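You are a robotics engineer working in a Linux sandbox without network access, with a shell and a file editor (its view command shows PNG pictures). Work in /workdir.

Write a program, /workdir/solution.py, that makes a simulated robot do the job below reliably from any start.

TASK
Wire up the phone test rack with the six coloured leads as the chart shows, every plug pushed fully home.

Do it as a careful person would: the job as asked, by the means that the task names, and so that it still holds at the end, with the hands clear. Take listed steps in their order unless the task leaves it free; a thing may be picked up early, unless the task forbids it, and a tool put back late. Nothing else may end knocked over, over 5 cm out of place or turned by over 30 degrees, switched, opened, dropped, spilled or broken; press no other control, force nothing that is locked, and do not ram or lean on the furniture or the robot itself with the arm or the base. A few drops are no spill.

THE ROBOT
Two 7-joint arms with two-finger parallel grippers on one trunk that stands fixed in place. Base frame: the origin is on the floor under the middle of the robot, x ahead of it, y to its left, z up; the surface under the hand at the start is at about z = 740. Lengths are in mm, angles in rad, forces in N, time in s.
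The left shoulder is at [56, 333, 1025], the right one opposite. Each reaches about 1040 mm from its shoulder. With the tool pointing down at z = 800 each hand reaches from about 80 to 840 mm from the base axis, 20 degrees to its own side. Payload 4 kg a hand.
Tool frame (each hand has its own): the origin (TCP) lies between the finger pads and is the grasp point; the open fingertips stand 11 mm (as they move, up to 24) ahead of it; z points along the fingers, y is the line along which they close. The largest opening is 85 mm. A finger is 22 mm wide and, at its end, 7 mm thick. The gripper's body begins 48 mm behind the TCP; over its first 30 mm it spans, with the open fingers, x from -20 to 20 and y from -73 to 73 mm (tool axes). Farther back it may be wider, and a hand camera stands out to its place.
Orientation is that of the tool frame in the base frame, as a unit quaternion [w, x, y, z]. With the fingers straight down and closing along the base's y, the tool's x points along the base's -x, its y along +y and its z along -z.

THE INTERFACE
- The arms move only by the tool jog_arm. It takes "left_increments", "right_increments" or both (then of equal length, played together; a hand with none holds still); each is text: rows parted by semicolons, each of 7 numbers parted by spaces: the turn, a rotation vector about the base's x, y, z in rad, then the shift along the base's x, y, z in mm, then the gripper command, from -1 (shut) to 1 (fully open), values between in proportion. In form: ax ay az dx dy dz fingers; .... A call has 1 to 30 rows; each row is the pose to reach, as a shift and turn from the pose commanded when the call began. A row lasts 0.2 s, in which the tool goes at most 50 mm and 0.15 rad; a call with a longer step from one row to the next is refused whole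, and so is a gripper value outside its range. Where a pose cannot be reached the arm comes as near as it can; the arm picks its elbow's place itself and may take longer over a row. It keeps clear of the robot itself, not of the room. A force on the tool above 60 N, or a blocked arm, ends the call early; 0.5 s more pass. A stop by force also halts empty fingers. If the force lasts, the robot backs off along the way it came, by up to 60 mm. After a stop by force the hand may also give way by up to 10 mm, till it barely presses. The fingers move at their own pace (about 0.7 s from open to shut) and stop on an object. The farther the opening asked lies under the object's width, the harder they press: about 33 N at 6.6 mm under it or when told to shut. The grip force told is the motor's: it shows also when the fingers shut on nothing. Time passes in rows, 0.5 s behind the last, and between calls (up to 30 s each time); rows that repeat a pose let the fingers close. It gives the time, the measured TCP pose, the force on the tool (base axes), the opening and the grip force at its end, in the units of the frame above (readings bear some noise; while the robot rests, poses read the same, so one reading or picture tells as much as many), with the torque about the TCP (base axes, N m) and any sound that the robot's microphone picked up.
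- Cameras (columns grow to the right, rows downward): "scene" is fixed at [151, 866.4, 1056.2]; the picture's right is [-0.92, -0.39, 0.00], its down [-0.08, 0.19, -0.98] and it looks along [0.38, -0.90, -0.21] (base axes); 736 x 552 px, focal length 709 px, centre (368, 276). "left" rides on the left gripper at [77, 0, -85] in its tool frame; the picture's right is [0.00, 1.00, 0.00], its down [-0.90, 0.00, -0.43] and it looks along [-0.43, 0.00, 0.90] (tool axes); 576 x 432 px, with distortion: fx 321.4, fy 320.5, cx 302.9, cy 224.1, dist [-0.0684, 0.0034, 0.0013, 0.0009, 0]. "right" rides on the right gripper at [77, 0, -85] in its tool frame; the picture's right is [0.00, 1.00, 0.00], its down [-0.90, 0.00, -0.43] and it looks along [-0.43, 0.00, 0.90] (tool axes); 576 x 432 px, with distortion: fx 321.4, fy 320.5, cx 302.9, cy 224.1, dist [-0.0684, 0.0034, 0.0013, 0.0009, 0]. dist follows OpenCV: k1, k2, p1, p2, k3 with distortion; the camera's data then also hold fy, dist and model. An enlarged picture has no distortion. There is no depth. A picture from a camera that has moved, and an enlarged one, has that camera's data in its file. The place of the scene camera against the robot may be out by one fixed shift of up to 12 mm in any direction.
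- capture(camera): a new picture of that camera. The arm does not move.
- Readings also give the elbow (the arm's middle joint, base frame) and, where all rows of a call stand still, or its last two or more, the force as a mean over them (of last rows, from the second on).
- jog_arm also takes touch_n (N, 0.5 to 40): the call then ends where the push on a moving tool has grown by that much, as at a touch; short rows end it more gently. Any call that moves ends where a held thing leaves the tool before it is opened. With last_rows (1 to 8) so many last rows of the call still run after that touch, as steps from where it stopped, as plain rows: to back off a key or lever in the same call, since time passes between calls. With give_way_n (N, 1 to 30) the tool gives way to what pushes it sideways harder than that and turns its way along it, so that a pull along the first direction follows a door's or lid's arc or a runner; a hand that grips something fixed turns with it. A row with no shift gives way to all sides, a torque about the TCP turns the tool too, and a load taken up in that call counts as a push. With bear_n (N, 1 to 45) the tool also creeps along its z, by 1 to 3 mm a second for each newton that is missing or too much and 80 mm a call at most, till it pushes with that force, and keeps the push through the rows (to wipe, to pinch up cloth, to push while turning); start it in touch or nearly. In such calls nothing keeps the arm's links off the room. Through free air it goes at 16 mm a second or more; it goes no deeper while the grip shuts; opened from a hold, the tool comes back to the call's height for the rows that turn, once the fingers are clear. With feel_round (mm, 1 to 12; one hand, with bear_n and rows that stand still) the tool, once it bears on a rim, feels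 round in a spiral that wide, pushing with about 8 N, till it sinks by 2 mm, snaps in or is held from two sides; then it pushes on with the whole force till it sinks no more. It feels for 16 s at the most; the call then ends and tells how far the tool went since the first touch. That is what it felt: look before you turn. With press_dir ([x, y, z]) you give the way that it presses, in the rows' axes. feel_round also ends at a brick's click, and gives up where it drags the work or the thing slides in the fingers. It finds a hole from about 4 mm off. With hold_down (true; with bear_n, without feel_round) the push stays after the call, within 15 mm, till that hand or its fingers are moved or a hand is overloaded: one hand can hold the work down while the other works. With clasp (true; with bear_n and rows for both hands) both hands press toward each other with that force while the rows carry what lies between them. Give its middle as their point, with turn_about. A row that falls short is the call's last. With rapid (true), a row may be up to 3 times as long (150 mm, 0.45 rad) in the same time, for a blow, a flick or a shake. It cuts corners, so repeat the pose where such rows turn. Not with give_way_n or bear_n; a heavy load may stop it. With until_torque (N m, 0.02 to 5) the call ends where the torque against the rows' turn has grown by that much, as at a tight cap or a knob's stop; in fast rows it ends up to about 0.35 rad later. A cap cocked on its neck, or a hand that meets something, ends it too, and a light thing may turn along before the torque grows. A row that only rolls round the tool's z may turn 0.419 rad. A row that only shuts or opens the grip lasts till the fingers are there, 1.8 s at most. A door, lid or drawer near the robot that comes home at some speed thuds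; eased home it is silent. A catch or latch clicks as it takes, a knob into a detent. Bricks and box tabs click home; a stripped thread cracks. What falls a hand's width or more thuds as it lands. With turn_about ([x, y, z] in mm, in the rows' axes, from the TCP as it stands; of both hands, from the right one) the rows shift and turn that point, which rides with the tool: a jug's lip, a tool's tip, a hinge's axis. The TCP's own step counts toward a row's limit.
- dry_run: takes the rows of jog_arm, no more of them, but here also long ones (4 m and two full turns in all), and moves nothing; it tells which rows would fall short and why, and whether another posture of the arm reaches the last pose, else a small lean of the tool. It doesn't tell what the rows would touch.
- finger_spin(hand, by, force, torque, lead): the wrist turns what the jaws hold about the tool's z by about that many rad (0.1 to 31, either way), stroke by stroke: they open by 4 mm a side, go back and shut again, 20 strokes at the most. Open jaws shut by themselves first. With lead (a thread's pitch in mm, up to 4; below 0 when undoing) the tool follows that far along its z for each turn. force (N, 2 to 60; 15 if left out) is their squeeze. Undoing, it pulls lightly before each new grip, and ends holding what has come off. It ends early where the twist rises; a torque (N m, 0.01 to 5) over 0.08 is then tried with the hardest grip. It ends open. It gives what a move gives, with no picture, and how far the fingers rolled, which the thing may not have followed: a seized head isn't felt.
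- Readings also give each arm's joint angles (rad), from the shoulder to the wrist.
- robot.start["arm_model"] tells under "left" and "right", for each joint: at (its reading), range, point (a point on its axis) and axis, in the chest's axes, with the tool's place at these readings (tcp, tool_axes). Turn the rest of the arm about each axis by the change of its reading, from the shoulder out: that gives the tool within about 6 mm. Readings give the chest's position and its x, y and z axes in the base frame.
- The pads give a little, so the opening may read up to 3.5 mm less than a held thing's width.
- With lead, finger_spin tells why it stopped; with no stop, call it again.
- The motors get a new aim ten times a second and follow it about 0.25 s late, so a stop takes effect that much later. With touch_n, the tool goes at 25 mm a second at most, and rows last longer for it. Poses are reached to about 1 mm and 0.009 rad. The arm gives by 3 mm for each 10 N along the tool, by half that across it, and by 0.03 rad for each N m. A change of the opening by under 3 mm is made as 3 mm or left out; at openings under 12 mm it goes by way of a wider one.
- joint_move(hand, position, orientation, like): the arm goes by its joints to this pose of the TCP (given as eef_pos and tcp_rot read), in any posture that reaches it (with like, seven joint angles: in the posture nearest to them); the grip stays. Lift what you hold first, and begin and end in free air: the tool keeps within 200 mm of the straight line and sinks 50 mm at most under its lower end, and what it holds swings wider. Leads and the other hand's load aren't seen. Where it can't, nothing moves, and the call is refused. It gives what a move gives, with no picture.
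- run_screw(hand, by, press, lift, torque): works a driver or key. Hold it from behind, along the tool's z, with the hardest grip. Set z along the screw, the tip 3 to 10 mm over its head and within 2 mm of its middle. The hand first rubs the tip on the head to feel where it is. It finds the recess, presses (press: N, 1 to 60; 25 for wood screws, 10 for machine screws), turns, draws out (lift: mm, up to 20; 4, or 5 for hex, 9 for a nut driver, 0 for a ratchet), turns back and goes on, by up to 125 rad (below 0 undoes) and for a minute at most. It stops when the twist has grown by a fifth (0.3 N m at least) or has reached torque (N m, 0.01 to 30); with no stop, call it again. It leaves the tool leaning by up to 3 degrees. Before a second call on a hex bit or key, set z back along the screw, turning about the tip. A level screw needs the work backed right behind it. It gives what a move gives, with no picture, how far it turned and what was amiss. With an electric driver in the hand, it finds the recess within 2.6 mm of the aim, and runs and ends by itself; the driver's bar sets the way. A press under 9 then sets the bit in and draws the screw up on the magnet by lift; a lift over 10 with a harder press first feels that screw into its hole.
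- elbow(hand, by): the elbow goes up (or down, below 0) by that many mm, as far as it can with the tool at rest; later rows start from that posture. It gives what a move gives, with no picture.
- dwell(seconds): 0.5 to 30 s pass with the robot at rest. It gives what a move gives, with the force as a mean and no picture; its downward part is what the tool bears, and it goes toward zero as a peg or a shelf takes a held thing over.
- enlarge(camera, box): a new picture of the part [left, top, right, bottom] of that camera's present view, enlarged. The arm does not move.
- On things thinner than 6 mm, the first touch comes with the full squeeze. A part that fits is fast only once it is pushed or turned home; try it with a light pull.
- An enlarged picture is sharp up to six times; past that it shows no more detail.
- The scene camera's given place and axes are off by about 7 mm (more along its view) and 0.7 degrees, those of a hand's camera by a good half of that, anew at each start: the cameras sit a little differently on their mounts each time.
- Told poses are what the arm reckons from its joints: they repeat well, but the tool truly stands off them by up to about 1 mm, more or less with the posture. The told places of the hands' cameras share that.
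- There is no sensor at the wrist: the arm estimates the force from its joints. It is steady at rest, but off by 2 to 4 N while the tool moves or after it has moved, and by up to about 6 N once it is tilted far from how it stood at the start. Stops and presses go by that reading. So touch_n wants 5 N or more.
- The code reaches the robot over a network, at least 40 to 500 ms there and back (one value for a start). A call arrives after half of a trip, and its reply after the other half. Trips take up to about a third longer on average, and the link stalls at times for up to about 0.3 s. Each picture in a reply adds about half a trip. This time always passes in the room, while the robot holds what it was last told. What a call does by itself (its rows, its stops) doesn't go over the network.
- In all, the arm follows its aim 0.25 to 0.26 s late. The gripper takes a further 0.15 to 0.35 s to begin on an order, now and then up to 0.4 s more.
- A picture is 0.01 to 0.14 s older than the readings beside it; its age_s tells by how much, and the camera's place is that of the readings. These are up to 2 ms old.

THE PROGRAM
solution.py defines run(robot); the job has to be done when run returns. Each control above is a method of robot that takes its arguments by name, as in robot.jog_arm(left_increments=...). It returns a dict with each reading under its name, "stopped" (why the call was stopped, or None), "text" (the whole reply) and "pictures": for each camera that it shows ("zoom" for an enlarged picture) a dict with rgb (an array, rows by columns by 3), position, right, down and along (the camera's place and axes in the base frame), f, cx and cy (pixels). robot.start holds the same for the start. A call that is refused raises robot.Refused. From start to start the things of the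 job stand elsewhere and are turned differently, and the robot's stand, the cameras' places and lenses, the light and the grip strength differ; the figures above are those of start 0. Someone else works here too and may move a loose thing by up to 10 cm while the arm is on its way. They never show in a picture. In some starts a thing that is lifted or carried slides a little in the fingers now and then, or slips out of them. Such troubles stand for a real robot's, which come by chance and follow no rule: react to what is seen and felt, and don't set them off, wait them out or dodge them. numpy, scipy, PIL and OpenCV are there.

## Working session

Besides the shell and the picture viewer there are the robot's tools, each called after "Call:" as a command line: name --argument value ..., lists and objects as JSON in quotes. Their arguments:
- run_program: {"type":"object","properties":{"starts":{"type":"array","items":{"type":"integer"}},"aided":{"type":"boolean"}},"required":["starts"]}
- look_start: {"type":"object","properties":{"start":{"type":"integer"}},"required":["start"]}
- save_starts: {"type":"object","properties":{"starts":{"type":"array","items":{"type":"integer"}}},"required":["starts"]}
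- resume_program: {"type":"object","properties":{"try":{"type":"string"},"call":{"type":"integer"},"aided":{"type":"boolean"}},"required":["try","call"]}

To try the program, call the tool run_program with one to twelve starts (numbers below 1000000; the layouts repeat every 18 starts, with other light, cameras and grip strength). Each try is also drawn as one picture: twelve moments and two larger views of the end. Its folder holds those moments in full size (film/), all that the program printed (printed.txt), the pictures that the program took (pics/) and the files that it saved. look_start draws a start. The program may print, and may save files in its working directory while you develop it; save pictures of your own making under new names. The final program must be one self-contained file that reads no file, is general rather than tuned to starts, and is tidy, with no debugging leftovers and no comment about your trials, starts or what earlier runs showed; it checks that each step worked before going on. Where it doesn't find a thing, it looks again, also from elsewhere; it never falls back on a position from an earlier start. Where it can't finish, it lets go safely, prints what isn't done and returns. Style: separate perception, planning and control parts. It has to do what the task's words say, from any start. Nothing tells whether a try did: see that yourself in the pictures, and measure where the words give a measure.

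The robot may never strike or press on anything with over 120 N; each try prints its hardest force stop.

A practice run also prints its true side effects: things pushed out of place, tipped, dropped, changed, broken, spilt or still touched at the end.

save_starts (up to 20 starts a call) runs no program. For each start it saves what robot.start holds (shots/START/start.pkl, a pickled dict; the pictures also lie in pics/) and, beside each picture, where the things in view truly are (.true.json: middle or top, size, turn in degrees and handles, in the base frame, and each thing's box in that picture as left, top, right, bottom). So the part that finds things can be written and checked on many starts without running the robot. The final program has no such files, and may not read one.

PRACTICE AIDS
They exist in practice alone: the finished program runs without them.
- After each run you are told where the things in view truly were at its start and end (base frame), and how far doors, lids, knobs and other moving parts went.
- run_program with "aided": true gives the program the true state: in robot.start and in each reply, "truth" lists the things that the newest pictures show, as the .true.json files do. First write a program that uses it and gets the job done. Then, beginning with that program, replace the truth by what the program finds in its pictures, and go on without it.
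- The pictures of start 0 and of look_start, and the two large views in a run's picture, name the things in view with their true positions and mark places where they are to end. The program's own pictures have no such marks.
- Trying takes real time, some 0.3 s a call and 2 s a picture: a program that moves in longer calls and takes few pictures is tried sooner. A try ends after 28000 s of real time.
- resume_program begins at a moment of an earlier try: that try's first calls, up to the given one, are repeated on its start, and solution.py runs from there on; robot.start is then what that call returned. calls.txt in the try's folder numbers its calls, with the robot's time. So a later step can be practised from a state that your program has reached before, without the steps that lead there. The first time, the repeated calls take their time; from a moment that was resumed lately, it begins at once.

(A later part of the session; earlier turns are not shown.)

```bash
cd /workdir && python brief.py 019_start114 019_start115 019_start116 019_start117 019_start118 019_start119
```

```text
== 019_start114
 left calibrated 8 0.1 s0 s1 right calibrated 10 0.09 s2 s3 s4
green jig audio 1.0 [ -37.8 -328.1 -40.5] [ 0.1 -0.2 -12.7] 84.8 r | n5:1.0 t8.9/-0.38 h0.75 NOSOCK e8.3 SNAP@25(0.8) s7
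green speaker 0.99 [ -49.2 -381.1 -40.6] [ 0.1 -0.1 -21. ] 127.1 r | n8:1.0 t8.9/0.82 h0.76 e7.9 SNAP@21(0.7) s10
yellow jig USB 1.0 [-109.1 -175.2 -40.8] [-0. -0.2 10.5] 166.9 r | n11:0.99 t12.5/-0.26 h0.94 e2.5 SNAP@12(0.6) s13
yellow meter out 1.0 [-116.7 -113.6 -40.4] [ 0. -0.1 49.7] 203.8 r | n14:0.99 t16.1/-0.26 h0.93 e2.5 SNAP@25(0.4) s16
white meter in 0.91 [ -57.1 -110.3 -41. ] [ 0.2 -0.1 -13.7] 248.1 r | n17:1.0 t12.5/1.04 h0.65 NOSOCK e2.8 SNAP@17(0.3) s19
white hub 3 0.85 [-43.5 -59.2 -40.5] [ 0.2 -0.2 -7.6] 286.8 r | n20:1.0 t16.1/-0.16 h0.63 e0.4 SNAP@25(0.4) s22
red hub 2 1.0 [-93.7 6.3 -40.5] [ -0.1 -0.2 -27.3] 327.6 r | n23:1.0 t16.1/0.04 h0.98 e3.3 SNAP@21(0.7) s25
blue blue phone 1.0 [-74.6 207.9 -40.8] [-0.1 -0.2 -5.4] 371.1 l | n26:0.99 t12.5/0.08 h0.93 e1.7 SNAP@17(0.1) s28
red red phone 1.0 [-64.7 58.1 -40.8] [ 0. -0.1 2.6] 409.3 l | n29:0.99 t12.5/-0.32 h0.93 e1.9 SNAP@17(0.4) s31
black hub 12 V 1.0 [-27. 316.6 -39.6] [-0.1 -0.3 0.2] 447.7 l | n32:0.99 t10.8/-0.43 h0.34 e3.6 SNAP@21(0.7) s34
black supply 1.0 [-38.6 358.4 -39.6] [-0.2 -0.1 50.2] 489.6 l | n35:0.96 t10.8/0.47 h0.72 e4.7 SNAP@12(-0.2) . . . . [41 hub 1 0.0 0.] . . . . . . . s49 s50 s51
blue hub 1 0.85 [-77.4 151.9 -40.4] [ -0.1 -0.1 -27.8] 555.4 l | off[0, 28] n52:1.0 t16.1/0.38 h0.95 e2.9 SNAP@17(-0.3) . . . . . . . . . . . .
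== 019_start115
 left calibrated 11 0.12 s0 s1 right calibrated 11 0.13 s2 s3 s4
green speaker 0.98 [-112.7 -314.4 -40.5] [-0. -0.2 35.8] 81.1 r | n5:1.0 t8.8/-0.12 h0.78 e7.6 SNAP@17(-0.5) s7
green jig audio 0.93 [-144.6 -259.8 -40.5] [-0. -0.2 60.3] 118.9 r | n8:1.0 t8.8/-0.62 h0.83 e6.8 SNAP@21(-0.3) s10
yellow jig USB 1.0 [-117.1 -167.8 -40.8] [ 0. -0.2 10.9] 159.3 r | n11:0.99 t12.2/0.51 h0.94 e2.0 SNAP@12(-0.5) s13
yellow meter out 1.0 [-125.2 -106.1 -40.4] [-0.1 0. 54.2] 192.6 r | n14:0.99 t16.1/-0.1 h0.95 e1.9 SNAP@17(-0.5) s16 s17
white meter in 0.94 [-21.3 -44. -40.9] [-0.5 0.1 13. ] 233.0 r | n18:1.0 t12.2/0.31 h0.65 e1.4 SNAP@17(-0.4) s20
white hub 3 0.86 [-32.6 7.9 -40.5] [ 0.1 -0. 14.9] 271.4 l | n21:1.0 t16.1/-0.02 h0.59 e1.3 SNAP@25(0.5) s23
red hub 2 1.0 [-99.4 3.6 -40.4] [ -0. -0.2 -13.4] 308.8 l | n24:1.0 t16.1/0.68 h1.0 e3.6 SNAP@17(0.3) s26
blue blue phone 0.98 [-55.5 157.5 -40.9] [ 0. -0.1 -27.1] 344.5 l | n27:1.0 t12.2/-0.12 h0.93 e1.4 SNAP@21(0.0) s29
red red phone 1.0 [-83. 60.8 -40.8] [ 0. -0.2 12. ] 381.4 l | n30:0.99 t12.2/0.88 h0.94 e2.8 SNAP@12(0.2) s32
blue hub 1 0.95 [-79.6 110.2 -40.4] [ -0.1 -0.1 -37.1] 414.8 l | n33:0.99 t16.1/-0.12 h0.95 e2.1 SNAP@21(-0.2) s35
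black hub 12 V 1.0 [-78. 297.8 -39.6] [ 0. -0.2 22. ] 453.2 l | n36:0.95 t10.8/0.77 h0.34 e5.4 SNAP@12(0.7) s38
black supply 1.0 [-102.6 344.6 -39.7] [ 0.1 0.3 67.8] 488.7 l | n39:0.96 t10.8/-0.03 h0.72 e3.3 SNAP@17(0.2) . . . . . . . . . . . .
== 019_start116
 left calibrated 11 0.23 s0 s1 right calibrated 11 0.32 s2 s3 s4
green jig audio 0.99 [ -67.7 -313.2 -40.5] [ 0.1 -0.2 17.5] 78.8 r | n5:1.0 t8.7/-0.27 h0.85 NOSOCK e8.4 SNAP@17(0.8) s7
green speaker 1.0 [ -47.7 -369.8 -40.6] [ 0.1 -0.2 -17.5] 113.6 r | n8:1.0 t8.7/0.23 h0.86 e7.6 SNAP@25(0.9) s10
yellow jig USB 1.0 [ -59. -206.4 -40.8] [ -0. -0.1 -15.7] 149.7 r | n11:1.0 t12.3/-0.34 h0.94 e2.1 SNAP@21(0.3) s13
yellow meter out 1.0 [ -35.8 -161.6 -40.4] [-0.1 0. -3.1] 183.2 r | n14:1.0 t16.0/-0.15 h0.95 e3.0 SNAP@25(0.6) s16
white meter in 0.9 [-51.8 -91.1 -40.8] [-0.1 -0.1 16.8] 218.2 r | n17:1.0 t12.3/-0.44 h0.76 NOSOCK e1.6 SNAP@17(-0.3) s19
white hub 3 1.0 [-58.6 -53.9 -40.3] [-0.2 -0.3 15. ] 250.7 r | n20:1.0 t16.0/0.15 h0.71 e4.0 SNAP@17(0.1) s22
red hub 2 1.0 [-32. 58.2 -40.4] [ 0. -0.6 -2.9] 286.1 l | n23:1.0 t16.0/0.23 h0.97 e3.3 SNAP@21(0.1) s25
red red phone 1.0 [-29.3 109.7 -40.8] [-0. -0.2 -4.4] 320.7 l | n26:1.0 t12.3/-0.46 h0.93 e-0.9 SNAP@17(-0.1) s28
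black hub 12 V 1.0 [-89.4 229.1 -39.6] [ 0.1 -0.2 12.2] 353.1 l | n29:0.99 t10.9/0.53 h0.39 e4.5 SNAP@17(0.6) s31
black supply 1.0 [-101.1 285.9 -39.6] [ 0.2 -0. 55.1] 387.0 l | n32:0.97 t10.9/-0.07 h0.76 e3.3 SNAP@21(0.7) s34 s35
blue hub 1 0.85 [-143.4 64.6 -40.4] [-0. -0.1 6. ] 424.9 l | off[20, 8] n36:0.91 t16.0/3.23 ASIDE [-115. 69.8 -40.4] rpy [0. 0. 0.] s37
blue blue phone 0.9 [-143.3 100.5 -40.9] [ 0. -0. -3.9] 445.5 l | off[20, -12] n38:0.89 t12.3/0.44 h0.93 e2.6 SNAP@17(0.8) s40 s41
blue hub 1 1.0 [-82.9 22.3 -40.4] [ 0.1 -0.1 -48.7] 481.6 l | off[-4, -8] n42:1.0 t16.0/0.13 h0.97 e0.8 SNAP@17(-0.3) . . . . . . . . . . . .
== 019_start117
 left calibrated 9 0.15 s0 s1 right calibrated 10 0.06 s2 s3 s4
green speaker 1.0 [ -36.9 -276. -40.5] [ 0. -0.2 18.2] 76.4 r | n5:1.0 t8.8/-0.49 h0.71 e8.5 SNAP@17(0.8) s7
green jig audio 0.95 [ -53.3 -225.1 -40.5] [-0. -0.3 23. ] 110.5 r | n8:1.0 t8.8/0.01 h0.86 e7.8 SNAP@21(0.7) s10
yellow jig USB 1.0 [-124.6 -187.8 -40.8] [ 0.1 -0.2 22.4] 144.7 r | n11:1.0 t12.5/-0.77 h0.94 e1.8 SNAP@21(0.4) s13
yellow meter out 1.0 [-144.9 -125.6 -40.4] [ 0.1 0.1 63.3] 178.6 r | n14:1.0 t16.0/-0.07 h0.93 e2.4 SNAP@21(-0.0) s16 s17 s18 s19
red hub 2 0.96 [-43.4 35.4 -40.3] [-0. 0. 3.3] 225.0 r | n20:1.0 t16.0/0.73 h0.95 e4.3 SNAP@17(0.1) s22
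black supply 1.0 [-174.8 284.8 -39.6] [-0.1 -0.2 15.6] 259.9 l | n23:0.98 t10.9/0.13 h0.79 e3.8 SNAP@21(0.8) s25 s26 s27
white hub 3 1.0 [-50.9 -21. -40.3] [ 0.2 -0.2 -17.9] 304.2 r | off[0, -12] n28:0.99 t16.0/0.23 h0.73 e1.2 SNAP@25(-0.5) s30
white meter in 0.9 [-64. -69.1 -40.8] [-0. 0.1 2. ] 341.3 r | n31:1.0 t12.5/0.43 h0.71 e1.2 SNAP@25(-0.2) s33
blue blue phone 0.99 [-60.9 166.1 -40.9] [ 0. -0. -1.6] 377.6 l | n34:1.0 t12.5/-0.26 h0.93 e1.7 SNAP@12(-1.1) s36
red red phone 0.93 [-39.7 81.1 -40.9] [ 0.2 0.1 15.9] 408.3 l | n37:0.99 t12.5/0.24 h0.9 e2.2 SNAP@17(0.2) s39
blue hub 1 1.0 [-73.2 110.6 -40.4] [ 0.1 -0.4 -34.7] 439.8 l | off[8, -4] n40:0.9 t16.0/0.23 h0.95 e0.1 SNAP@17(0.1) s42 s43
black hub 12 V 1.0 [-157.6 208.1 -39.6] [ -0. -0.1 -68.9] 475.2 l | n44:0.97 t10.9/-0.37 h0.38 e3.7 SNAP@25(2.1) . [47 blue phone 0.95 -1.] . [49 hub 12 V 0.62 0.1] . . . . . [55 jig USB 0.96 0.9] [56 jig audio 1.0 1.1] [57 speaker 1.0 1.3]
== 019_start118
 left calibrated 11 0.54 s0 s1 right calibrated 12 0.13 s2 s3 s4
green speaker 1.0 [ -56.7 -296. -40.5] [-0.1 -0.3 8.4] 86.7 r | n5:1.0 t9.0/0.09 h0.75 e7.4 SNAP@25(1.0) s7
green jig audio 0.99 [ -63.4 -240.5 -40.6] [-0.1 -0. 23.6] 125.1 r | n8:1.0 t9.0/0.99 h0.82 NOSOCK e8.3 SNAP@17(0.4) s10
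yellow jig USB 1.0 [-159.4 -175.2 -40.9] [ 0. -0.1 -19.8] 162.0 r | n11:1.0 t12.5/-0.29 h0.9 e2.9 SNAP@17(0.9) s13
yellow meter out 1.0 [-134.3 -105.1 -40.4] [ 0.1 -0.6 58. ] 198.5 r | n14:1.0 t16.0/-0.29 h0.95 e3.5 SNAP@21(1.2) s16
white meter in 0.89 [-47.4 14.6 -41. ] [-0.3 -0.1 28.1] 239.3 r | n17:1.0 t12.5/-0.39 h0.77 e3.3 SNAP@17(0.8) s19
white hub 3 0.87 [-72.1 61.7 -40.5] [-0.3 -0.1 39.5] 276.4 r | n20:1.0 t16.0/0.91 h0.79 e4.3 SNAP@17(1.0) s22
red hub 2 0.99 [-24.4 116.7 -40.5] [ 0.2 0. 14.9] 314.0 r | n23:1.0 t16.0/0.31 h0.96 e4.0 SNAP@17(0.8) s25
red red phone 0.99 [-38. 167. -40.8] [-0. -0.1 22.6] 352.8 l | n26:1.0 t12.5/0.69 h0.91 e2.4 SNAP@21(0.5) s28
blue hub 1 0.87 [-129.7 109.1 -40.4] [0.2 0. 9.9] 389.9 l | off[12, -12] n29:0.75 t16.0/0.19 h0.97 e3.4 SNAP@17(0.8) s31
black hub 12 V 1.0 [-53.3 247. -39.6] [-0. -0.2 -8.8] 427.6 l | n32:1.0 t10.9/-0.12 h0.33 e4.3 SNAP@17(0.7) s34
blue blue phone 1.0 [-138.3 173.4 -40.8] [-0. 0. 61.3] 464.8 l | n35:0.99 t12.5/0.09 h0.94 e2.3 SNAP@21(0.9) [37 supply 0.14 -3.9] . . . . . . . . . . . s49 s50
black supply 1.0 [-56.1 286.3 -39.6] [ 0. 0. 52.1] 524.0 l |NOAPPROACH | lean0.15 off[-4, 4] INDIRECT t5.9/0.27 ASIDE [-59. 276.9 -39.5] rpy [0. 0. 0.] s51
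black supply 1.0 [-68.7 295.5 -39.6] [-0.2 0.1 48.9] 547.4 l | n52:0.96 t10.9/0.18 h0.78 e4.1 SNAP@21(1.0) . . . . . . [60 hub 3 0.7 -1.] . . . . .
== 019_start119
 left calibrated 11 0.27 s0 s1 right calibrated 11 0.55 s2 s3 s4
green speaker 1.0 [ -32.7 -327.5 -40.6] [ 0.2 -0.2 28. ] 91.8 r | n5:0.97 t8.9/-0.34 h0.75 e8.9 SNAP@17(0.7) s7
green jig audio 1.0 [ -55.6 -280.2 -40.6] [-0. -0.2 20.6] 135.5 r | n8:1.0 t8.9/0.06 h0.76 e8.2 SNAP@17(0.8) s10
yellow jig USB 1.0 [-106.2 -229. -40.9] [ -0. -0.1 -10.6] 176.1 r | n11:1.0 t12.5/0.09 h0.94 e2.6 SNAP@17(0.1) s13
yellow meter out 1.0 [ -92.3 -173.4 -40.5] [ 0.1 -0. 6.5] 216.2 r | n14:1.0 t15.8/-0.22 h0.95 e3.7 SNAP@21(0.6) s16 s17
white meter in 1.0 [-125.1 -86.4 -41. ] [ 0.1 -0.1 -36.5] 261.6 r | n18:1.0 t12.5/-0.61 h0.79 e2.4 SNAP@17(0.7) s20 s21
white hub 3 0.93 [-58.1 -36.1 -40.6] [ -0.1 -0.1 -16.3] 305.7 r | n22:1.0 t15.8/-0.42 h0.76 e3.8 SNAP@21(1.5) s24
red hub 2 0.96 [-11.4 29.4 -40.5] [-0.7 0.1 35.3] 347.9 r |NOAPPROACH | INDIRECT t2.0/0.86 ASIDE [-59. 8.4 -40.4] rpy [0. 0. 0.] s25
blue blue phone 0.99 [-42.6 160.5 -40.9] [ 0. -0.1 -16.4] 377.3 l | n26:1.0 t12.5/0.64 h0.94 e2.4 SNAP@17(-0.1) s28
red red phone 1.0 [-54.4 54.3 -40.9] [ 0. -0.1 25. ] 418.6 l | n29:0.99 t12.5/0.34 h0.94 e2.1 SNAP@17(0.3) s31
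black supply 1.0 [-139.1 229.9 -39.6] [ 0.1 -0.2 -6.5] 459.7 l | off[0, -4] n32:0.99 t10.9/-0.17 h0.77 e3.5 SNAP@29(2.3) s34 s35
black hub 12 V 1.0 [-139.2 160.9 -39.6] [ -0.1 -0.4 -62.2] 517.2 l | n36:0.99 t10.9/0.33 h0.42 e3.9 SNAP@25(1.9) s38
red hub 2 1.0 [-28.2 0. -40.5] [-0. -0.2 -4.3] 569.5 r | n39:1.0 t15.8/0.78 h0.97 e5.5 SNAP@17(1.9) s41
blue hub 1 1.0 [-81.3 151.1 -40.3] [ 0. -0.6 -54. ] 611.2 l | off[4, 16] n42:0.99 t15.8/0.83 h0.93 e2.5 SNAP@21(0.4) . . . . . . . . . . . .
```

Call:
run_program --starts '[120,121,122,123,124,125]'

```text
start 120: the program ran to its end; ended at 567 s after 364 calls; force stops 0; side effects: none; picture: runs/020_start120/film.png
truly, at the start (base frame, mm): black lead middle [384.0, 287.0, 742.0]; black barrel plug middle [491.0, 267.0, 745.0], turned -114.0 degrees; black barrel plug middle [470.0, 219.0, 745.0], turned -114.0 degrees; blue lead middle [433.0, 48.0, 742.0]; blue slim plug middle [502.0, 131.0, 744.0], turned -54.0 degrees; blue wide plug middle [533.0, 90.0, 744.0], turned -53.0 degrees; red lead middle [384.0, -57.0, 742.0]; red slim plug middle [461.0, 18.0, 744.0], turned -62.0 degrees; red wide plug middle [489.0, -26.0, 744.0], turned -59.0 degrees; white lead middle [331.0, -111.0, 743.0]; white wide plug middle [439.0, -76.0, 745.0], turned -86.0 degrees; white slim plug middle [431.0, -127.0, 744.0], turned -83.0 degrees; yellow lead middle [419.0, -266.0, 742.0]; yellow wide plug middle [496.0, -189.0, 744.0], turned -59.0 degrees; yellow slim plug middle [522.0, -234.0, 744.0], turned -59.0 degrees; green lead middle [402.0, -380.0, 742.0]
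truly, at the end (base frame, mm): black lead middle [481.0, 154.0, 768.0]; black barrel plug middle [562.0, 282.0, 785.0], turned -89.0 degrees; black barrel plug middle [562.0, 26.0, 785.0], turned -90.0 degrees; blue lead middle [473.0, 86.0, 763.0]; blue slim plug middle [561.0, 192.0, 785.0], turned -90.0 degrees; blue wide plug middle [562.0, -20.0, 785.0], turned -90.0 degrees; red lead middle [467.0, 3.0, 764.0]; red slim plug middle [560.0, 102.0, 785.0], turned -88.0 degrees; red wide plug middle [562.0, -65.0, 785.0], turned -90.0 degrees; white lead middle [468.0, -108.0, 766.0]; white wide plug middle [562.0, -110.0, 785.0], turned -90.0 degrees; white slim plug middle [561.0, -171.0, 785.0], turned -90.0 degrees; yellow lead middle [459.0, -250.0, 764.0]; yellow wide plug middle [562.0, -217.0, 785.0], turned -90.0 degrees; yellow slim plug middle [561.0, -280.0, 785.0], turned -90.0 degrees; green lead middle [459.0, -369.0, 764.0]
All twelve plugs are home.

start 121: the program ran to its end; ended at 1242 s after 792 calls; force stops 0; side effects: none; picture: runs/020_start121/film.png
truly, at the start (base frame, mm): black lead middle [380.0, 95.0, 743.0]; black barrel plug middle [490.0, 118.0, 745.0], turned -92.0 degrees; black barrel plug middle [483.0, 65.0, 745.0], turned -91.0 degrees; blue lead middle [449.0, 51.0, 742.0]; blue slim plug middle [556.0, 66.0, 744.0], turned -96.0 degrees; blue wide plug middle [552.0, 14.0, 744.0], turned -96.0 degrees; red lead middle [422.0, -56.0, 742.0]; red slim plug middle [530.0, -56.0, 744.0], turned -104.0 degrees; red wide plug middle [519.0, -107.0, 744.0], turned -104.0 degrees; white lead middle [442.0, -185.0, 742.0]; white wide plug middle [551.0, -180.0, 744.0], turned -101.0 degrees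; white slim plug middle [540.0, -231.0, 744.0], turned -101.0 degrees; yellow lead middle [427.0, -363.0, 743.0]; yellow wide plug middle [513.0, -293.0, 744.0], turned -61.0 degrees; yellow slim plug middle [530.0, -341.0, 744.0], turned -65.0 degrees; green lead middle [409.0, -424.0, 743.0]
truly, at the end (base frame, mm): black lead middle [505.0, 69.0, 753.0]; black barrel plug middle [551.0, 223.0, 746.0], turned -29.0 degrees; black barrel plug middle [612.0, -24.0, 785.0], turned -90.0 degrees; blue lead middle [491.0, -18.0, 753.0]; blue slim plug middle [545.0, 105.0, 744.0], turned -44.0 degrees; blue wide plug middle [612.0, -70.0, 785.0], turned -90.0 degrees; red lead middle [491.0, -124.0, 755.0]; red slim plug middle [547.0, -38.0, 744.0], turned -57.0 degrees; red wide plug middle [612.0, -115.0, 785.0], turned -90.0 degrees; white lead middle [509.0, -192.0, 764.0]; white wide plug middle [612.0, -160.0, 785.0], turned -90.0 degrees; white slim plug middle [611.0, -221.0, 785.0], turned -90.0 degrees; yellow lead middle [513.0, -322.0, 766.0]; yellow wide plug middle [612.0, -267.0, 785.0], turned -90.0 degrees; yellow slim plug middle [611.0, -330.0, 785.0], turned -90.0 degrees; green lead middle [510.0, -407.0, 765.0]
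Not done: black lead in supply, blue lead in blue phone, red lead in red phone

start 122: the program ran to its end; ended at 651 s after 356 calls; force stops 0; side effects: none; picture: runs/020_start122/film.png
truly, at the start (base frame, mm): black lead middle [474.0, 300.0, 742.0]; black barrel plug middle [583.0, 307.0, 745.0], turned -100.0 degrees; black barrel plug middle [574.0, 256.0, 745.0], turned -100.0 degrees; blue lead middle [533.0, 138.0, 742.0]; blue slim plug middle [637.0, 165.0, 744.0], turned -90.0 degrees; blue wide plug middle [639.0, 113.0, 744.0], turned -90.0 degrees; red lead middle [472.0, 38.0, 742.0]; red slim plug middle [576.0, 64.0, 744.0], turned -90.0 degrees; red wide plug middle [578.0, 12.0, 744.0], turned -90.0 degrees; white lead middle [475.0, -82.0, 742.0]; white wide plug middle [581.0, -56.0, 744.0], turned -89.0 degrees; white slim plug middle [580.0, -108.0, 744.0], turned -89.0 degrees; yellow lead middle [492.0, -180.0, 742.0]; yellow wide plug middle [597.0, -155.0, 744.0], turned -90.0 degrees; yellow slim plug middle [596.0, -207.0, 744.0], turned -90.0 degrees; green lead middle [395.0, -257.0, 741.0]
truly, at the end (base frame, mm): black lead middle [581.0, 204.0, 768.0]; black barrel plug middle [662.0, 332.0, 784.0], turned -89.0 degrees; black barrel plug middle [662.0, 76.0, 786.0], turned -90.0 degrees; blue lead middle [572.0, 137.0, 764.0]; blue slim plug middle [661.0, 242.0, 785.0], turned -90.0 degrees; blue wide plug middle [661.0, 31.0, 785.0], turned -93.0 degrees; red lead middle [566.0, 68.0, 763.0]; red slim plug middle [661.0, 152.0, 785.0], turned -90.0 degrees; red wide plug middle [662.0, -15.0, 785.0], turned -90.0 degrees; white lead middle [559.0, -91.0, 764.0]; white wide plug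 middle [662.0, -60.0, 785.0], turned -90.0 degrees; white slim plug middle [661.0, -121.0, 785.0], turned -90.0 degrees; yellow lead middle [559.0, -200.0, 764.0]; yellow wide plug middle [662.0, -167.0, 785.0], turned -90.0 degrees; yellow slim plug middle [660.0, -230.0, 785.0], turned -90.0 degrees; green lead middle [559.0, -319.0, 764.0]
All twelve plugs are home.

start 123: the program ran to its end; ended at 556 s after 392 calls; force stops 0; side effects: none; picture: runs/020_start123/film.png
truly, at the start (base frame, mm): black lead middle [430.0, 238.0, 742.0]; black barrel plug middle [539.0, 241.0, 745.0], turned -102.0 degrees; black barrel plug middle [528.0, 191.0, 745.0], turned -102.0 degrees; blue lead middle [339.0, 7.0, 742.0]; blue slim plug middle [443.0, 35.0, 744.0], turned -89.0 degrees; blue wide plug middle [445.0, -17.0, 744.0], turned -89.0 degrees; red lead middle [450.0, -5.0, 743.0]; red slim plug middle [525.0, 71.0, 744.0], turned -105.0 degrees; red wide plug middle [512.0, 20.0, 744.0], turned -105.0 degrees; white lead middle [387.0, -121.0, 742.0]; white wide plug middle [495.0, -105.0, 744.0], turned -95.0 degrees; white slim plug middle [488.0, -157.0, 744.0], turned -95.0 degrees; yellow lead middle [416.0, -227.0, 743.0]; yellow wide plug middle [529.0, -208.0, 744.0], turned -92.0 degrees; yellow slim plug middle [510.0, -261.0, 744.0], turned -85.0 degrees; green lead middle [335.0, -276.0, 742.0]
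truly, at the end (base frame, mm): black lead middle [483.0, 154.0, 764.0]; black barrel plug middle [562.0, 282.0, 785.0], turned -90.0 degrees; black barrel plug middle [561.0, 26.0, 785.0], turned -91.0 degrees; blue lead middle [473.0, 85.0, 763.0]; blue slim plug middle [560.0, 192.0, 785.0], turned -90.0 degrees; blue wide plug middle [562.0, -20.0, 785.0], turned -90.0 degrees; red lead middle [481.0, -11.0, 764.0]; red slim plug middle [561.0, 102.0, 785.0], turned -90.0 degrees; red wide plug middle [562.0, -65.0, 785.0], turned -90.0 degrees; white lead middle [459.0, -139.0, 764.0]; white wide plug middle [562.0, -110.0, 785.0], turned -90.0 degrees; white slim plug middle [561.0, -171.0, 785.0], turned -90.0 degrees; yellow lead middle [463.0, -273.0, 766.0]; yellow wide plug middle [562.0, -217.0, 785.0], turned -90.0 degrees; yellow slim plug middle [561.0, -280.0, 785.0], turned -90.0 degrees; green lead middle [460.0, -357.0, 765.0]
All twelve plugs are home.

start 124: the program ran to its end; ended at 669 s after 457 calls; force stops 0; side effects: none; picture: runs/020_start124/film.png
truly, at the start (base frame, mm): black lead middle [259.0, 223.0, 742.0]; black barrel plug middle [359.0, 266.0, 745.0], turned -81.0 degrees; black barrel plug middle [367.0, 215.0, 745.0], turned -81.0 degrees; blue lead middle [372.0, 291.0, 743.0]; blue slim plug middle [479.0, 289.0, 744.0], turned -108.0 degrees; blue wide plug middle [464.0, 239.0, 744.0], turned -108.0 degrees; red lead middle [352.0, 91.0, 742.0]; red slim plug middle [452.0, 134.0, 744.0], turned -79.0 degrees; red wide plug middle [460.0, 85.0, 744.0], turned -83.0 degrees; white lead middle [319.0, 49.0, 743.0]; white wide plug middle [426.0, 21.0, 744.0], turned -117.0 degrees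; white slim plug middle [398.0, -23.0, 744.0], turned -119.0 degrees; yellow lead middle [303.0, -128.0, 742.0]; yellow wide plug middle [411.0, -113.0, 744.0], turned -96.0 degrees; yellow slim plug middle [404.0, -165.0, 744.0], turned -96.0 degrees; green lead middle [337.0, -291.0, 742.0]
truly, at the end (base frame, mm): black lead middle [432.0, 252.0, 765.0]; black barrel plug middle [511.0, 382.0, 785.0], turned -90.0 degrees; black barrel plug middle [512.0, 126.0, 785.0], turned -90.0 degrees; blue lead middle [423.0, 179.0, 766.0]; blue slim plug middle [511.0, 292.0, 785.0], turned -90.0 degrees; blue wide plug middle [512.0, 80.0, 785.0], turned -90.0 degrees; red lead middle [416.0, 118.0, 762.0]; red slim plug middle [511.0, 202.0, 785.0], turned -90.0 degrees; red wide plug middle [512.0, 35.0, 785.0], turned -90.0 degrees; white lead middle [409.0, -42.0, 764.0]; white wide plug middle [512.0, -10.0, 785.0], turned -90.0 degrees; white slim plug middle [511.0, -71.0, 785.0], turned -90.0 degrees; yellow lead middle [409.0, -150.0, 764.0]; yellow wide plug middle [512.0, -117.0, 785.0], turned -90.0 degrees; yellow slim plug middle [511.0, -180.0, 785.0], turned -90.0 degrees; green lead middle [409.0, -269.0, 764.0]
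All twelve plugs are home.

start 125: the program ran to its end; ended at 515 s after 360 calls; force stops 0; side effects: none; picture: runs/020_start125/film.png
truly, at the start (base frame, mm): black lead middle [417.0, 295.0, 744.0]; black barrel plug middle [507.0, 355.0, 745.0], turned -68.0 degrees; black barrel plug middle [525.0, 308.0, 746.0], turned -78.0 degrees; blue lead middle [453.0, 263.0, 742.0]; blue slim plug middle [561.0, 257.0, 744.0], turned -107.0 degrees; blue wide plug middle [546.0, 207.0, 744.0], turned -100.0 degrees; red lead middle [467.0, 125.0, 742.0]; red slim plug middle [567.0, 164.0, 744.0], turned -82.0 degrees; red wide plug middle [575.0, 113.0, 744.0], turned -82.0 degrees; white lead middle [423.0, -61.0, 742.0]; white wide plug middle [519.0, -7.0, 744.0], turned -76.0 degrees; white slim plug middle [530.0, -58.0, 744.0], turned -77.0 degrees; yellow lead middle [443.0, -99.0, 744.0]; yellow wide plug middle [549.0, -133.0, 744.0], turned -120.0 degrees; yellow slim plug middle [517.0, -175.0, 744.0], turned -119.0 degrees; green lead middle [480.0, -257.0, 742.0]
truly, at the end (base frame, mm): black lead middle [532.0, 253.0, 767.0]; black barrel plug middle [612.0, 382.0, 785.0], turned -91.0 degrees; black barrel plug middle [612.0, 126.0, 785.0], turned -90.0 degrees; blue lead middle [523.0, 186.0, 765.0]; blue slim plug middle [611.0, 292.0, 785.0], turned -90.0 degrees; blue wide plug middle [612.0, 80.0, 785.0], turned -90.0 degrees; red lead middle [515.0, 118.0, 763.0]; red slim plug middle [610.0, 202.0, 785.0], turned -89.0 degrees; red wide plug middle [612.0, 35.0, 785.0], turned -90.0 degrees; white lead middle [509.0, -42.0, 765.0]; white wide plug middle [612.0, -10.0, 785.0], turned -90.0 degrees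; white slim plug middle [611.0, -71.0, 785.0], turned -90.0 degrees; yellow lead middle [509.0, -149.0, 764.0]; yellow wide plug middle [612.0, -117.0, 785.0], turned -90.0 degrees; yellow slim plug middle [611.0, -180.0, 785.0], turned -90.0 degrees; green lead middle [509.0, -269.0, 765.0]
All twelve plugs are home.
```

```bash
cd /workdir && python brief.py 020_start120 020_start121 020_start122 020_start123 020_start124 020_start125
```

```text
== 020_start120
 left calibrated 11 0.06 s0 s1 right calibrated 11 0.14 s2 s3 s4
green speaker 1.0 [ -54.9 -350.1 -40.5] [-0. -0.1 -3. ] 77.4 r | n5:0.99 t8.7/0.01 h0.78 e8.4 SNAP@12(-0.8) s7
green jig audio 0.86 [ -50.3 -295.4 -40.5] [-0. 0. -0.3] 110.2 r | n8:1.0 t8.7/-0.39 h0.8 e5.7 SNAP@25(0.4) s10
yellow jig USB 1.0 [ -40.1 -164.6 -40.9] [-0. -0. 30.9] 147.2 r | n11:1.0 t12.5/-0.37 h0.94 e3.0 SNAP@12(-0.1) s13
yellow meter out 1.0 [ -66.9 -120.1 -40.5] [-0. -0.1 31.1] 180.8 r | n14:1.0 t15.9/0.22 h0.93 e4.8 SNAP@12(-0.3) s16
black supply 1.0 [-71.1 325.2 -39.6] [ -0. -0.3 -24.2] 217.2 l | n17:1.0 t10.7/-0.75 h0.77 e2.6 SNAP@29(1.0) s19 s20
white meter in 0.93 [-128.9 -62. -41. ] [ 0.1 -0.1 7. ] 264.6 r | n21:1.0 t12.5/0.13 h0.68 e-0.1 SNAP@17(0.0) s23
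red hub 2 0.99 [-74.3 43.5 -40.5] [-0.1 -0.1 30.9] 299.6 r | n24:1.0 t15.9/-0.18 h0.93 e2.0 SNAP@17(-0.7) s26
blue hub 1 1.0 [-30.2 160.3 -40.3] [-0.1 -0.5 36.5] 339.5 l | n27:1.0 t15.9/-0.25 h0.95 e1.6 SNAP@29(-0.5) s29
blue blue phone 1.0 [-61. 202.3 -40.9] [-0. -0.1 36.5] 380.5 l | n30:1.0 t12.5/-0.24 h0.9 e1.4 SNAP@21(-0.1) s32 s33
white hub 3 0.86 [-118.2 2.8 -40.5] [-0.1 -0.1 51.6] 424.4 r | off[-4, 0] n34:1.0 t15.9/0.12 h0.66 e1.8 SNAP@21(-0.4) s36
red red phone 0.94 [-101.4 91.9 -40.9] [-0. -0. 48.2] 467.7 l | off[-12, -16] n37:1.0 t12.5/-0.74 h0.93 e3.0 SNAP@12(-1.1) s39
black hub 12 V 1.0 [-89. 265.8 -39.6] [ -0. -0.3 -35.6] 503.6 l | n40:0.98 t10.7/0.05 h0.34 e4.6 SNAP@21(0.8) . . . . . . [48 hub 3 0.64 -0.4] . . . [52 jig audio 1.0 1.2] .
== 020_start121
 left calibrated 9 0.3 s0 s1 right calibrated 12 0.09 s2 s3 s4
green speaker 0.98 [ -97.3 -346.4 -40.5] [-0. -0.2 -5.2] 86.7 r | n5:0.99 t8.9/0.32 h0.84 e7.2 SNAP@25(1.9) s7
green jig audio 0.81 [ -69.2 -281. -40.5] [-0.1 -0.1 1.5] 125.5 r | n8:0.99 t8.9/1.32 h0.84 e7.0 SNAP@25(1.0) s10
yellow jig USB 1.0 [ -71.4 -209.7 -40.8] [ 0.1 -0.1 43.4] 162.9 r | n11:0.99 t12.4/-0.35 h0.97 e3.1 SNAP@17(0.3) s13
yellow meter out 0.99 [-100.5 -174.1 -40.4] [-0. -0.1 30.8] 199.3 r | n14:0.98 t15.9/-0.56 h0.97 e2.4 SNAP@17(0.1) s16 s17
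white meter in 0.89 [ -70.9 -121. -40.9] [ -0. -0.1 -11.2] 238.2 r | n18:1.0 t12.4/0.05 h0.6 e1.2 SNAP@21(-0.5) s20
white hub 3 0.86 [-60.6 -69.7 -40.5] [-0.1 -0. -9.9] 274.0 r | n21:1.0 t15.9/0.04 h0.58 e1.9 SNAP@17(-0.8) s23
red hub 2 0.99 [-93.5 2.4 -40.4] [ -0. -0. -14.3] 308.8 r | n24:1.0 t15.9/0.54 h0.98 e3.9 SNAP@12(-0.1) s26
black supply 1.0 [-122.5 229.5 -39.6] [-0. -0.3 -1.8] 344.6 l | off[0, 4] n27:0.99 t0.0/9.71 s28
red red phone 0.94 [-76.7 58.4 -40.9] [-0.1 0.1 9.2] 364.9 l | n29:0.99 t0.0/7.12 s30
blue hub 1 0.91 [-60.2 125.1 -40.5] [ 0.1 0.1 -5.9] 387.9 r | n31:1.0 t15.9/0.24 h1.0 e2.5 SNAP@17(-0.1) s33
blue blue phone 0.98 [-52.5 180.3 -40.9] [ 0.1 -0. 5.9] 426.1 l | n34:0.99 t0.0/7.32 s35
black supply 1.0 [-124.1 236.6 -39.6] [-0. -0.3 14.2] 443.7 l | n36:0.97 t0.0/9.41 s37
black hub 12 V 0.81 [-120.5 164.4 -39.5] [ 0. 0. 24.4] 462.9 l | off[4, -12] n38:0.9 t0.0/9.31 s39
blue blue phone 0.95 [-54. 187.6 -40.9] [ 0.1 -0. 8.6] 483.8 l | n40:0.99 t0.0/7.22 s41
black supply 1.0 [-124. 239. -39.6] [-0. -0.5 17.4] 501.9 l | n42:0.97 t10.8/0.91 h0.06 NOSOCK e0.3 nosnap@16(-8.6) ASIDE [-108. 250.1 -39.5] rpy [0. 0. 0.] s44
black hub 12 V 1.0 [-117. 129.9 -39.6] [ 0.5 -0.3 -29.9] 545.3 l | off[4, -8] n45:0.97 t0.0/9.41 s46
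red red phone 0.94 [-72.7 67.3 -40.9] [-0.1 0.1 20.4] 566.2 l | off[0, 12] n47:1.0 t0.0/7.12 s48
blue blue phone 0.99 [-52.9 193.3 -40.9] [ 0.5 -0.1 21.6] 585.5 l | n49:0.98 t0.0/7.32 s50
black supply 1.0 [-108.1 256.6 -39.6] [ 0. -0.4 0.9] 604.4 l | n51:0.98 t0.0/9.61 s52
black hub 12 V 0.97 [-112.8 135.8 -39.6] [ 0. -0.2 -24.4] 623.4 l | off[8, -12] n53:0.98 t0.0/9.81 s54
blue blue phone 0.97 [-56.1 200.2 -40.8] [-0.1 -0. 25.6] 643.8 l | n55:0.98 t0.0/7.22 s56
black supply 1.0 [-107.7 264.5 -39.6] [ 0. -0.5 5.5] 662.5 l | n57:0.97 t0.0/9.51 s58
black hub 12 V 0.98 [-108.2 140.9 -39.6] [ 0. -0.2 -19.7] 681.0 l | off[8, -12] n59:0.97 t0.0/9.51 s60 s61
red red phone 0.95 [-70.9 69.5 -40.9] [ 0.1 0.1 23.1] 704.0 l | off[0, 12] n62:1.0 t0.0/7.12 s63
red red phone 0.94 [-69.4 70.4 -40.9] [-0.2 0.1 25.1] 723.6 l | off[4, 8] n64:0.99 t0.0/7.42 s65
blue blue phone 0.96 [-60.4 200.2 -40.9] [ 0.7 -0. 23.8] 743.3 l | n66:0.99 t0.0/7.22 s67
black supply 1.0 [-107.6 267.7 -39.6] [ 0. -0.4 8.2] 761.5 l | n68:0.97 !None  the held thing left the tool; the commanded  t0.0/9.81 s69
black hub 12 V 0.97 [-109.3 147.9 -39.6] [ 0. -0.2 -16.3] 780.4 l | off[8, -12] n70:0.97 t0.0/9.61 s71
red red phone 0.94 [-68.9 71.6 -40.9] [-0.3 0.1 25.7] 800.9 l | off[0, 8] n72:0.99 t0.0/6.92 s73
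blue blue phone 0.96 [-60.9 202.7 -40.9] [ 0.5 -0.1 25.1] 820.7 l | n74:0.98 t0.0/7.22 s75
black supply 1.0 [-107.6 268.9 -39.6] [-0. -0.4 8.6] 839.4 l | n76:0.97 t10.8/-0.39 h0.06 NOSOCK e1.2 nosnap@45(0.9) [78 supply 0.33 -1.1] s79 s80
red red phone 0.93 [-68.9 76.8 -40.9] [-0.4 0.1 27.5] 888.4 l | off[0, 4] n81:0.98 t0.0/7.02 s82
blue blue phone 0.99 [-72.5 222.1 -40.9] [-0.1 -0. 39.5] 908.3 l | n83:0.99 t0.0/7.02 s84
black hub 12 V 0.97 [-125.1 139.3 -39.6] [ 0. -0. -68.5] 928.1 l | off[12, -12] n85:0.65 t10.8/2.91 ASIDE [-94. 126.4 -39.5] rpy [0. 0. 0.] s86
red red phone 0.94 [-69.5 78.9 -40.9] [-0.9 0.2 30.6] 955.8 l | off[0, 4] n87:0.98 t0.0/6.92 s88
red red phone 0.93 [-69. 79.5 -40.9] [-0.9 0.1 31.6] 975.5 l | off[0, 4] n89:0.98 t0.0/6.92 s90
blue blue phone 0.99 [-70.1 226.1 -40.9] [-0. -0.1 45.4] 995.8 l | n91:0.42 s92
black supply 1.0 [-16.6 350.4 -39.6] [ 0.4 -0.2 29.3] 1005.1 l | n93:0.94 t0.0/9.61 s94
red red phone 0.94 [-67.8 79.7 -41. ] [-1. 0.1 32.1] 1024.4 l | off[0, 4] n95:0.98 t0.0/7.12 s96
black hub 12 V 1.0 [-91.5 121.9 -39.6] [ -0.4 -0.2 -36.6] 1044.4 l | n97:0.95 t10.0/6.31 ASIDE [-101. 112.6 -39.5] rpy [0. 0. 0.] s98
blue blue phone 0.97 [-70. 226.6 -40.9] [ 0.3 -0.1 46.1] 1068.0 l | n99:0.35 s100
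black supply 1.0 [-26.2 348. -39.6] [ 0.3 -0.3 34.2] 1077.3 l | n101:0.97 t10.8/-0.49 h0.07 NOSOCK e1.0 FEEL ASIDE [-59. 342.2 -39.5] rpy [0. 0. 0.] s103
red red phone 0.93 [-67. 81.1 -41. ] [-0.9 0.1 33.2] 1135.6 l | n104:0.99 t0.0/7.32 s105
black hub 12 V 1.0 [-102.3 102.1 -39.5] [ -0.1 -0.1 -58.9] 1157.9 r | n106:0.98 t10.8/0.04 h0.3 e2.7 SNAP@25(1.5) s108
blue blue phone 0.98 [-69.6 226.8 -40.9] [-0.5 -0. 46.4] 1201.8 l | n109:0.36 s110
black supply 1.0 [-66.9 345.2 -39.6] [-0. -0.2 60.6] 1211.1 l | n111:0.31 [112 supply 0.14 -1.2] [113 blue phone 0.14 -2.] [114 red phone 0.13 -2.] [115 hub 12 V 0.58 0.6] . . . . . . . .
== 020_start122
 left calibrated 11 0.13 s0 s1 right calibrated 11 0.16 s2 s3 s4
green speaker 1.0 [-166.9 -289.4 -40.6] [ 0. -0.2 -9.2] 90.8 r | n5:1.0 t8.7/0.11 h0.76 e8.0 SNAP@17(0.7) s7
green jig audio 1.0 [-151.3 -214.8 -40.6] [ 0.2 -0.1 65. ] 134.3 r | n8:1.0 t8.7/0.21 h0.85 NOSOCK e8.8 SNAP@17(1.5) s10
yellow jig USB 0.99 [ -64.3 -193.2 -40.8] [-0.1 -0. 0.2] 182.0 r | n11:0.99 t12.4/0.34 h0.94 e3.3 SNAP@17(1.6) s13
yellow meter out 0.92 [ -62.9 -138.7 -40.4] [-0.1 -0. 13. ] 222.9 r | n14:0.99 t16.1/0.73 h0.95 e5.2 SNAP@17(1.0) s16
white meter in 0.95 [-80.8 -94.1 -41. ] [-0.1 -0. 0.7] 263.9 r | n17:1.0 t12.4/0.14 h0.63 e2.5 SNAP@21(0.9) s19 s20
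white hub 3 0.93 [-77.7 -38.9 -40.6] [-1.4 -0.1 12.8] 310.1 r | n21:1.0 t16.1/0.13 h0.58 e2.0 SNAP@17(0.9) s23
black supply 1.0 [-79.7 318.5 -39.6] [ -0.2 -0.1 -10. ] 353.3 l | n24:0.99 t10.8/0.01 h0.65 e2.7 SNAP@21(0.5) s26 s27
red hub 2 0.91 [-84.2 25.3 -40.4] [-0.1 0.2 0. ] 406.4 r | n28:1.0 t16.1/-0.17 h0.95 e3.0 SNAP@17(0.5) s30
blue hub 1 0.91 [-23.7 126.9 -40.4] [0. 0.2 0.2] 451.1 l | n31:1.0 t16.1/-0.09 h0.94 e4.0 SNAP@12(-1.0) s33
blue blue phone 0.97 [-23.7 180.7 -40.9] [ 0.2 0.1 17.7] 491.6 l | n34:0.99 t12.4/-0.18 h0.92 e2.1 SNAP@21(0.4) s36
red red phone 0.93 [-82.6 82. -40.9] [-0.1 -0.1 21.3] 535.3 l | off[20, 20] n37:0.83 t12.4/0.22 h0.92 e2.2 SNAP@17(0.5) s39
black hub 12 V 1.0 [-84.8 258.8 -39.6] [ -0.4 -0.2 -27.7] 578.3 l | n40:0.97 t10.8/-0.09 h0.35 e4.2 SNAP@12(0.1) . . . [45 hub 12 V 0.61 -0.1] [46 hub 1 1.0 -1.3] . . . . . . .
== 020_start123
 left calibrated 10 0.19 s0 s1 right calibrated 12 0.28 s2 s3 s4
green speaker 0.98 [-123.8 -238.6 -40.5] [-0. -0.3 1.9] 75.6 r | n5:1.0 t8.8/-0.29 h0.78 e8.2 SNAP@21(1.3) s7
green jig audio 0.88 [-119.9 -164.8 -40.5] [-0.1 -0.1 43. ] 111.0 r | n8:1.0 t8.8/-0.39 h0.77 e6.9 SNAP@25(1.0) s10
yellow jig USB 0.96 [ -38.9 -196.6 -40.9] [ 0.1 -0. 46.8] 148.2 r | lean0.22 n11:0.98 t12.2/0.09 h0.97 e3.1 SNAP@17(1.1) s13
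yellow meter out 0.97 [ -44.5 -152.9 -40.4] [-0.1 0. 27.8] 181.9 r | n14:0.98 t16.1/0.33 h1.0 e3.4 SNAP@21(1.4) s16 s17
white meter in 0.88 [-71.5 -94.9 -41. ] [-0.1 -0.1 -5.1] 219.9 r | n18:1.0 t12.2/1.03 !thud  the held thing left the tool; the commanded  s19
white hub 3 0.85 [-66.8 -43. -40.5] [-0.1 -0.2 -5.4] 241.2 r | n20:1.0 t16.1/-0.37 h0.59 e1.3 SNAP@17(0.1) s22
red hub 2 0.98 [-50.1 80.2 -40.4] [ 0.1 -0.2 -15.5] 273.5 r | n23:1.0 t16.1/0.83 h1.0 e3.6 SNAP@21(0.9) s25
red red phone 1.0 [-36.3 129.8 -40.9] [ 0. -0. -13.4] 310.9 l | n26:1.0 t12.2/-0.28 h0.95 e1.9 SNAP@17(-0.0) s28
blue hub 1 0.83 [-117. 45.4 -40.4] [-0. -0.1 1. ] 346.6 r | off[20, -16] n29:0.77 t16.1/-0.17 h0.97 e3.5 SNAP@21(1.0) s31
black supply 1.0 [-23.7 300.8 -39.6] [ -0.2 -0.3 -11.9] 385.1 l | n32:0.99 t10.8/0.21 h0.68 e3.1 SNAP@25(1.3) s34
black hub 12 V 1.0 [-34.4 248.7 -39.6] [ -0.1 -0.2 -14.1] 421.6 l | n35:0.96 t10.8/-0.39 h0.34 e3.6 SNAP@17(-0.3) s37
blue blue phone 1.0 [-115.2 101.4 -40.9] [ 0. -0.1 19.4] 454.8 l | n38:0.99 t12.2/-0.38 h0.85 e1.6 SNAP@12(-1.3) . . . . . . [46 hub 3 0.56 -0.3] [47 meter in 0.16 1.6] . . [50 jig audio 0.6 0.1] . s52 s53
white meter in 0.89 [ -53.1 -107.3 -41. ] [ -0.1 -0.1 -11.4] 502.5 r | n54:1.0 t12.2/0.03 h0.61 e2.7 SNAP@21(0.6) . [57 blue phone 0.86 -0.9] . . . . [62 hub 3 0.61 -0.2] . . . . .
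== 020_start124
 left calibrated 11 0.09 s0 s1 right calibrated 12 0.48 s2 s3 s4
green speaker 1.0 [ -66.5 -328.8 -40.5] [ 0.1 -0.4 11.7] 74.4 r | n5:1.0 t8.7/0.13 h0.78 e7.8 SNAP@25(0.5) s7
green jig audio 1.0 [ -75.1 -272.6 -40.6] [ 0. -0.1 19.9] 112.2 r | n8:1.0 t8.7/0.23 h0.85 NOSOCK e7.7 SNAP@25(0.9) s10
yellow jig USB 1.0 [-106.8 -202.2 -40.9] [-0. -0. -6.3] 149.4 r | n11:1.0 t12.3/0.75 h0.91 e2.8 SNAP@17(0.3) s13
yellow meter out 1.0 [ -94. -135.2 -40.3] [-0. -0.4 36.6] 183.1 r | n14:0.99 t16.0/0.34 h0.95 e3.1 SNAP@21(0.7) s16 s17
white meter in 1.0 [-114.8 -65.6 -41. ] [ -0. -0.1 -29.3] 221.2 r | n18:1.0 t12.3/0.25 h0.67 e2.4 SNAP@21(0.8) s20 s21
white hub 3 0.86 [-78.1 -9.1 -40.5] [-0.1 -0. 30.1] 262.6 l | n22:1.0 t16.0/0.1 h0.65 e0.7 SNAP@29(0.1) s24
red hub 2 1.0 [-52.7 49.6 -40.4] [ 0. -0.1 7.3] 300.2 l | n25:1.0 t16.0/0.3 h0.98 e2.8 SNAP@21(0.3) s27
red red phone 1.0 [-59.1 100.5 -40.9] [-0. -0.1 17.4] 335.1 l | n28:0.99 t12.3/0.41 h0.9 e1.6 SNAP@21(0.2) s30
blue hub 1 1.0 [-47.9 198.2 -40.4] [ 0.1 -0.1 -18.1] 371.4 l | n31:1.0 t16.0/0.4 h0.97 e2.3 SNAP@21(0.3) s33
blue blue phone 1.0 [-31.5 251.5 -40.8] [ 0.8 -0.2 42.9] 408.0 l | n34:0.99 t12.3/0.81 h0.92 e2.2 SNAP@21(0.4) s36
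black supply 0.81 [-141.4 189.3 -39.5] [-0. -0.2 -0.6] 444.1 l | lean0.22 off[-8, 8] n37:0.87 t0.0/10.86 s38
black supply 0.79 [-141.5 189.5 -39.5] [-0. -0.4 -0.8] 462.2 l | lean0.22 off[-8, 8] n39:0.89 t0.0/10.46 s40
black supply 0.86 [-141.3 189.5 -39.6] [-0.1 -0.1 -2.1] 480.1 l | lean0.22 off[-12, -4] n41:0.94 t0.0/10.46 s42
black hub 12 V 0.6 [-170.5 173.5 -39.6] [ -0.2 0. -168.3] 498.5 l | lean0.0 T off[-12, 4] INDIRECT n43:0.85 t0.0/10.88 s44
black supply 0.82 [-141.5 189.7 -39.5] [-0.2 -0.3 -4.4] 516.1 l | lean0.22 off[-12, -8] n45:0.93 t0.0/10.36 s46
black supply 0.92 [-141.2 190.7 -39.6] [-0.1 -0.3 -3.2] 534.7 l | lean0.22 off[-12, -4] n47:0.97 t0.0/9.96 s48
black hub 12 V 0.91 [-144.9 178.8 -39.6] [ 0.2 -0.1 11.9] 553.5 l | off[-16, -20] n49:0.81 t10.8/2. ASIDE [-80. 183.3 -39.5] rpy [0. 0. 0.] s50
black hub 12 V 1.0 [-90.1 187.9 -39.6] [-0.2 -0.1 13.7] 576.3 l | off[12, -12] n51:0.81 t10.8/0.7 h0.36 e4.6 SNAP@17(0.3) s53
black supply 1.0 [-104.7 237.5 -39.6] [-0.1 -0.1 47.8] 611.5 l | n54:0.97 t10.8/0.1 h0.78 e3.9 SNAP@17(-1.3) [56 supply 0.98 -1.7] . . . . . [62 hub 3 0.77 -0.9] . . . . .
== 020_start125
 left calibrated 11 0.26 s0 s1 right calibrated 11 0.09 s2 s3 s4
green speaker 1.0 [ -23.9 -313.9 -40.6] [ 0.1 -0.2 3.2] 77.5 r | n5:0.99 t8.8/0.01 h0.77 e7.6 SNAP@21(0.8) s7
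green jig audio 0.98 [ -26.8 -260.9 -40.6] [0.1 0. 6.7] 113.2 r | n8:0.99 t8.8/0.41 h0.87 e7.0 SNAP@25(1.6) s10
yellow jig USB 1.0 [ -94.7 -218.8 -40.9] [ -0. -0.1 -28.8] 148.1 r | n11:1.0 t12.5/0.14 h0.94 e3.1 SNAP@17(1.1) s13
yellow meter out 1.0 [ -58.8 -172.5 -40.5] [-0. -0.1 -6.1] 181.9 r | n14:1.0 t16.0/-0.07 h0.95 e3.7 SNAP@17(0.1) s16
white meter in 0.99 [-80.9 -92.5 -40.9] [-0.1 0. 13.4] 214.2 r | n17:1.0 t12.5/-0.76 h0.82 e2.2 SNAP@17(0.0) s19
white hub 3 0.87 [-91.8 -39.9 -40.4] [ 0.4 -0. 20.1] 246.6 r | n20:1.0 t16.0/0.13 h0.82 e1.9 SNAP@21(-0.0) s22
red hub 2 0.93 [-37.1 76.9 -40.3] [-0.1 0. 7.4] 284.4 l | n23:1.0 t16.0/-0.18 h0.97 e2.5 SNAP@17(-0.2) s25 s26
blue hub 1 0.99 [-67. 167.5 -40.4] [ -0.1 -0.1 -10.3] 319.4 l | n27:1.0 t16.0/0.02 h0.98 e2.6 SNAP@21(0.3) s29
red red phone 0.96 [-43.6 130.3 -40.8] [ 1. -0. 21.4] 355.2 l | n30:1.0 t12.5/0.12 h0.97 e0.4 SNAP@12(-0.3) s32
black hub 12 V 1.0 [-91.7 267.5 -39.6] [ 0.1 0. 27.9] 386.3 l | n33:0.98 t10.8/-0.09 h0.35 e1.9 SNAP@25(1.0) s35
blue blue phone 0.99 [-50.4 223.1 -40.8] [-0.1 -0.2 37.6] 423.6 l | n36:0.99 t12.5/-0.08 h0.94 e-0.7 SNAP@17(-0.1) s38
black supply 0.98 [-108.8 322.5 -39.6] [ 0.1 -0.1 64.9] 457.0 l | n39:0.97 t10.8/0.71 h0.82 e3.1 SNAP@25(0.6) . . . [44 hub 12 V 0.62 -0.2] . . . . . . . .
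```

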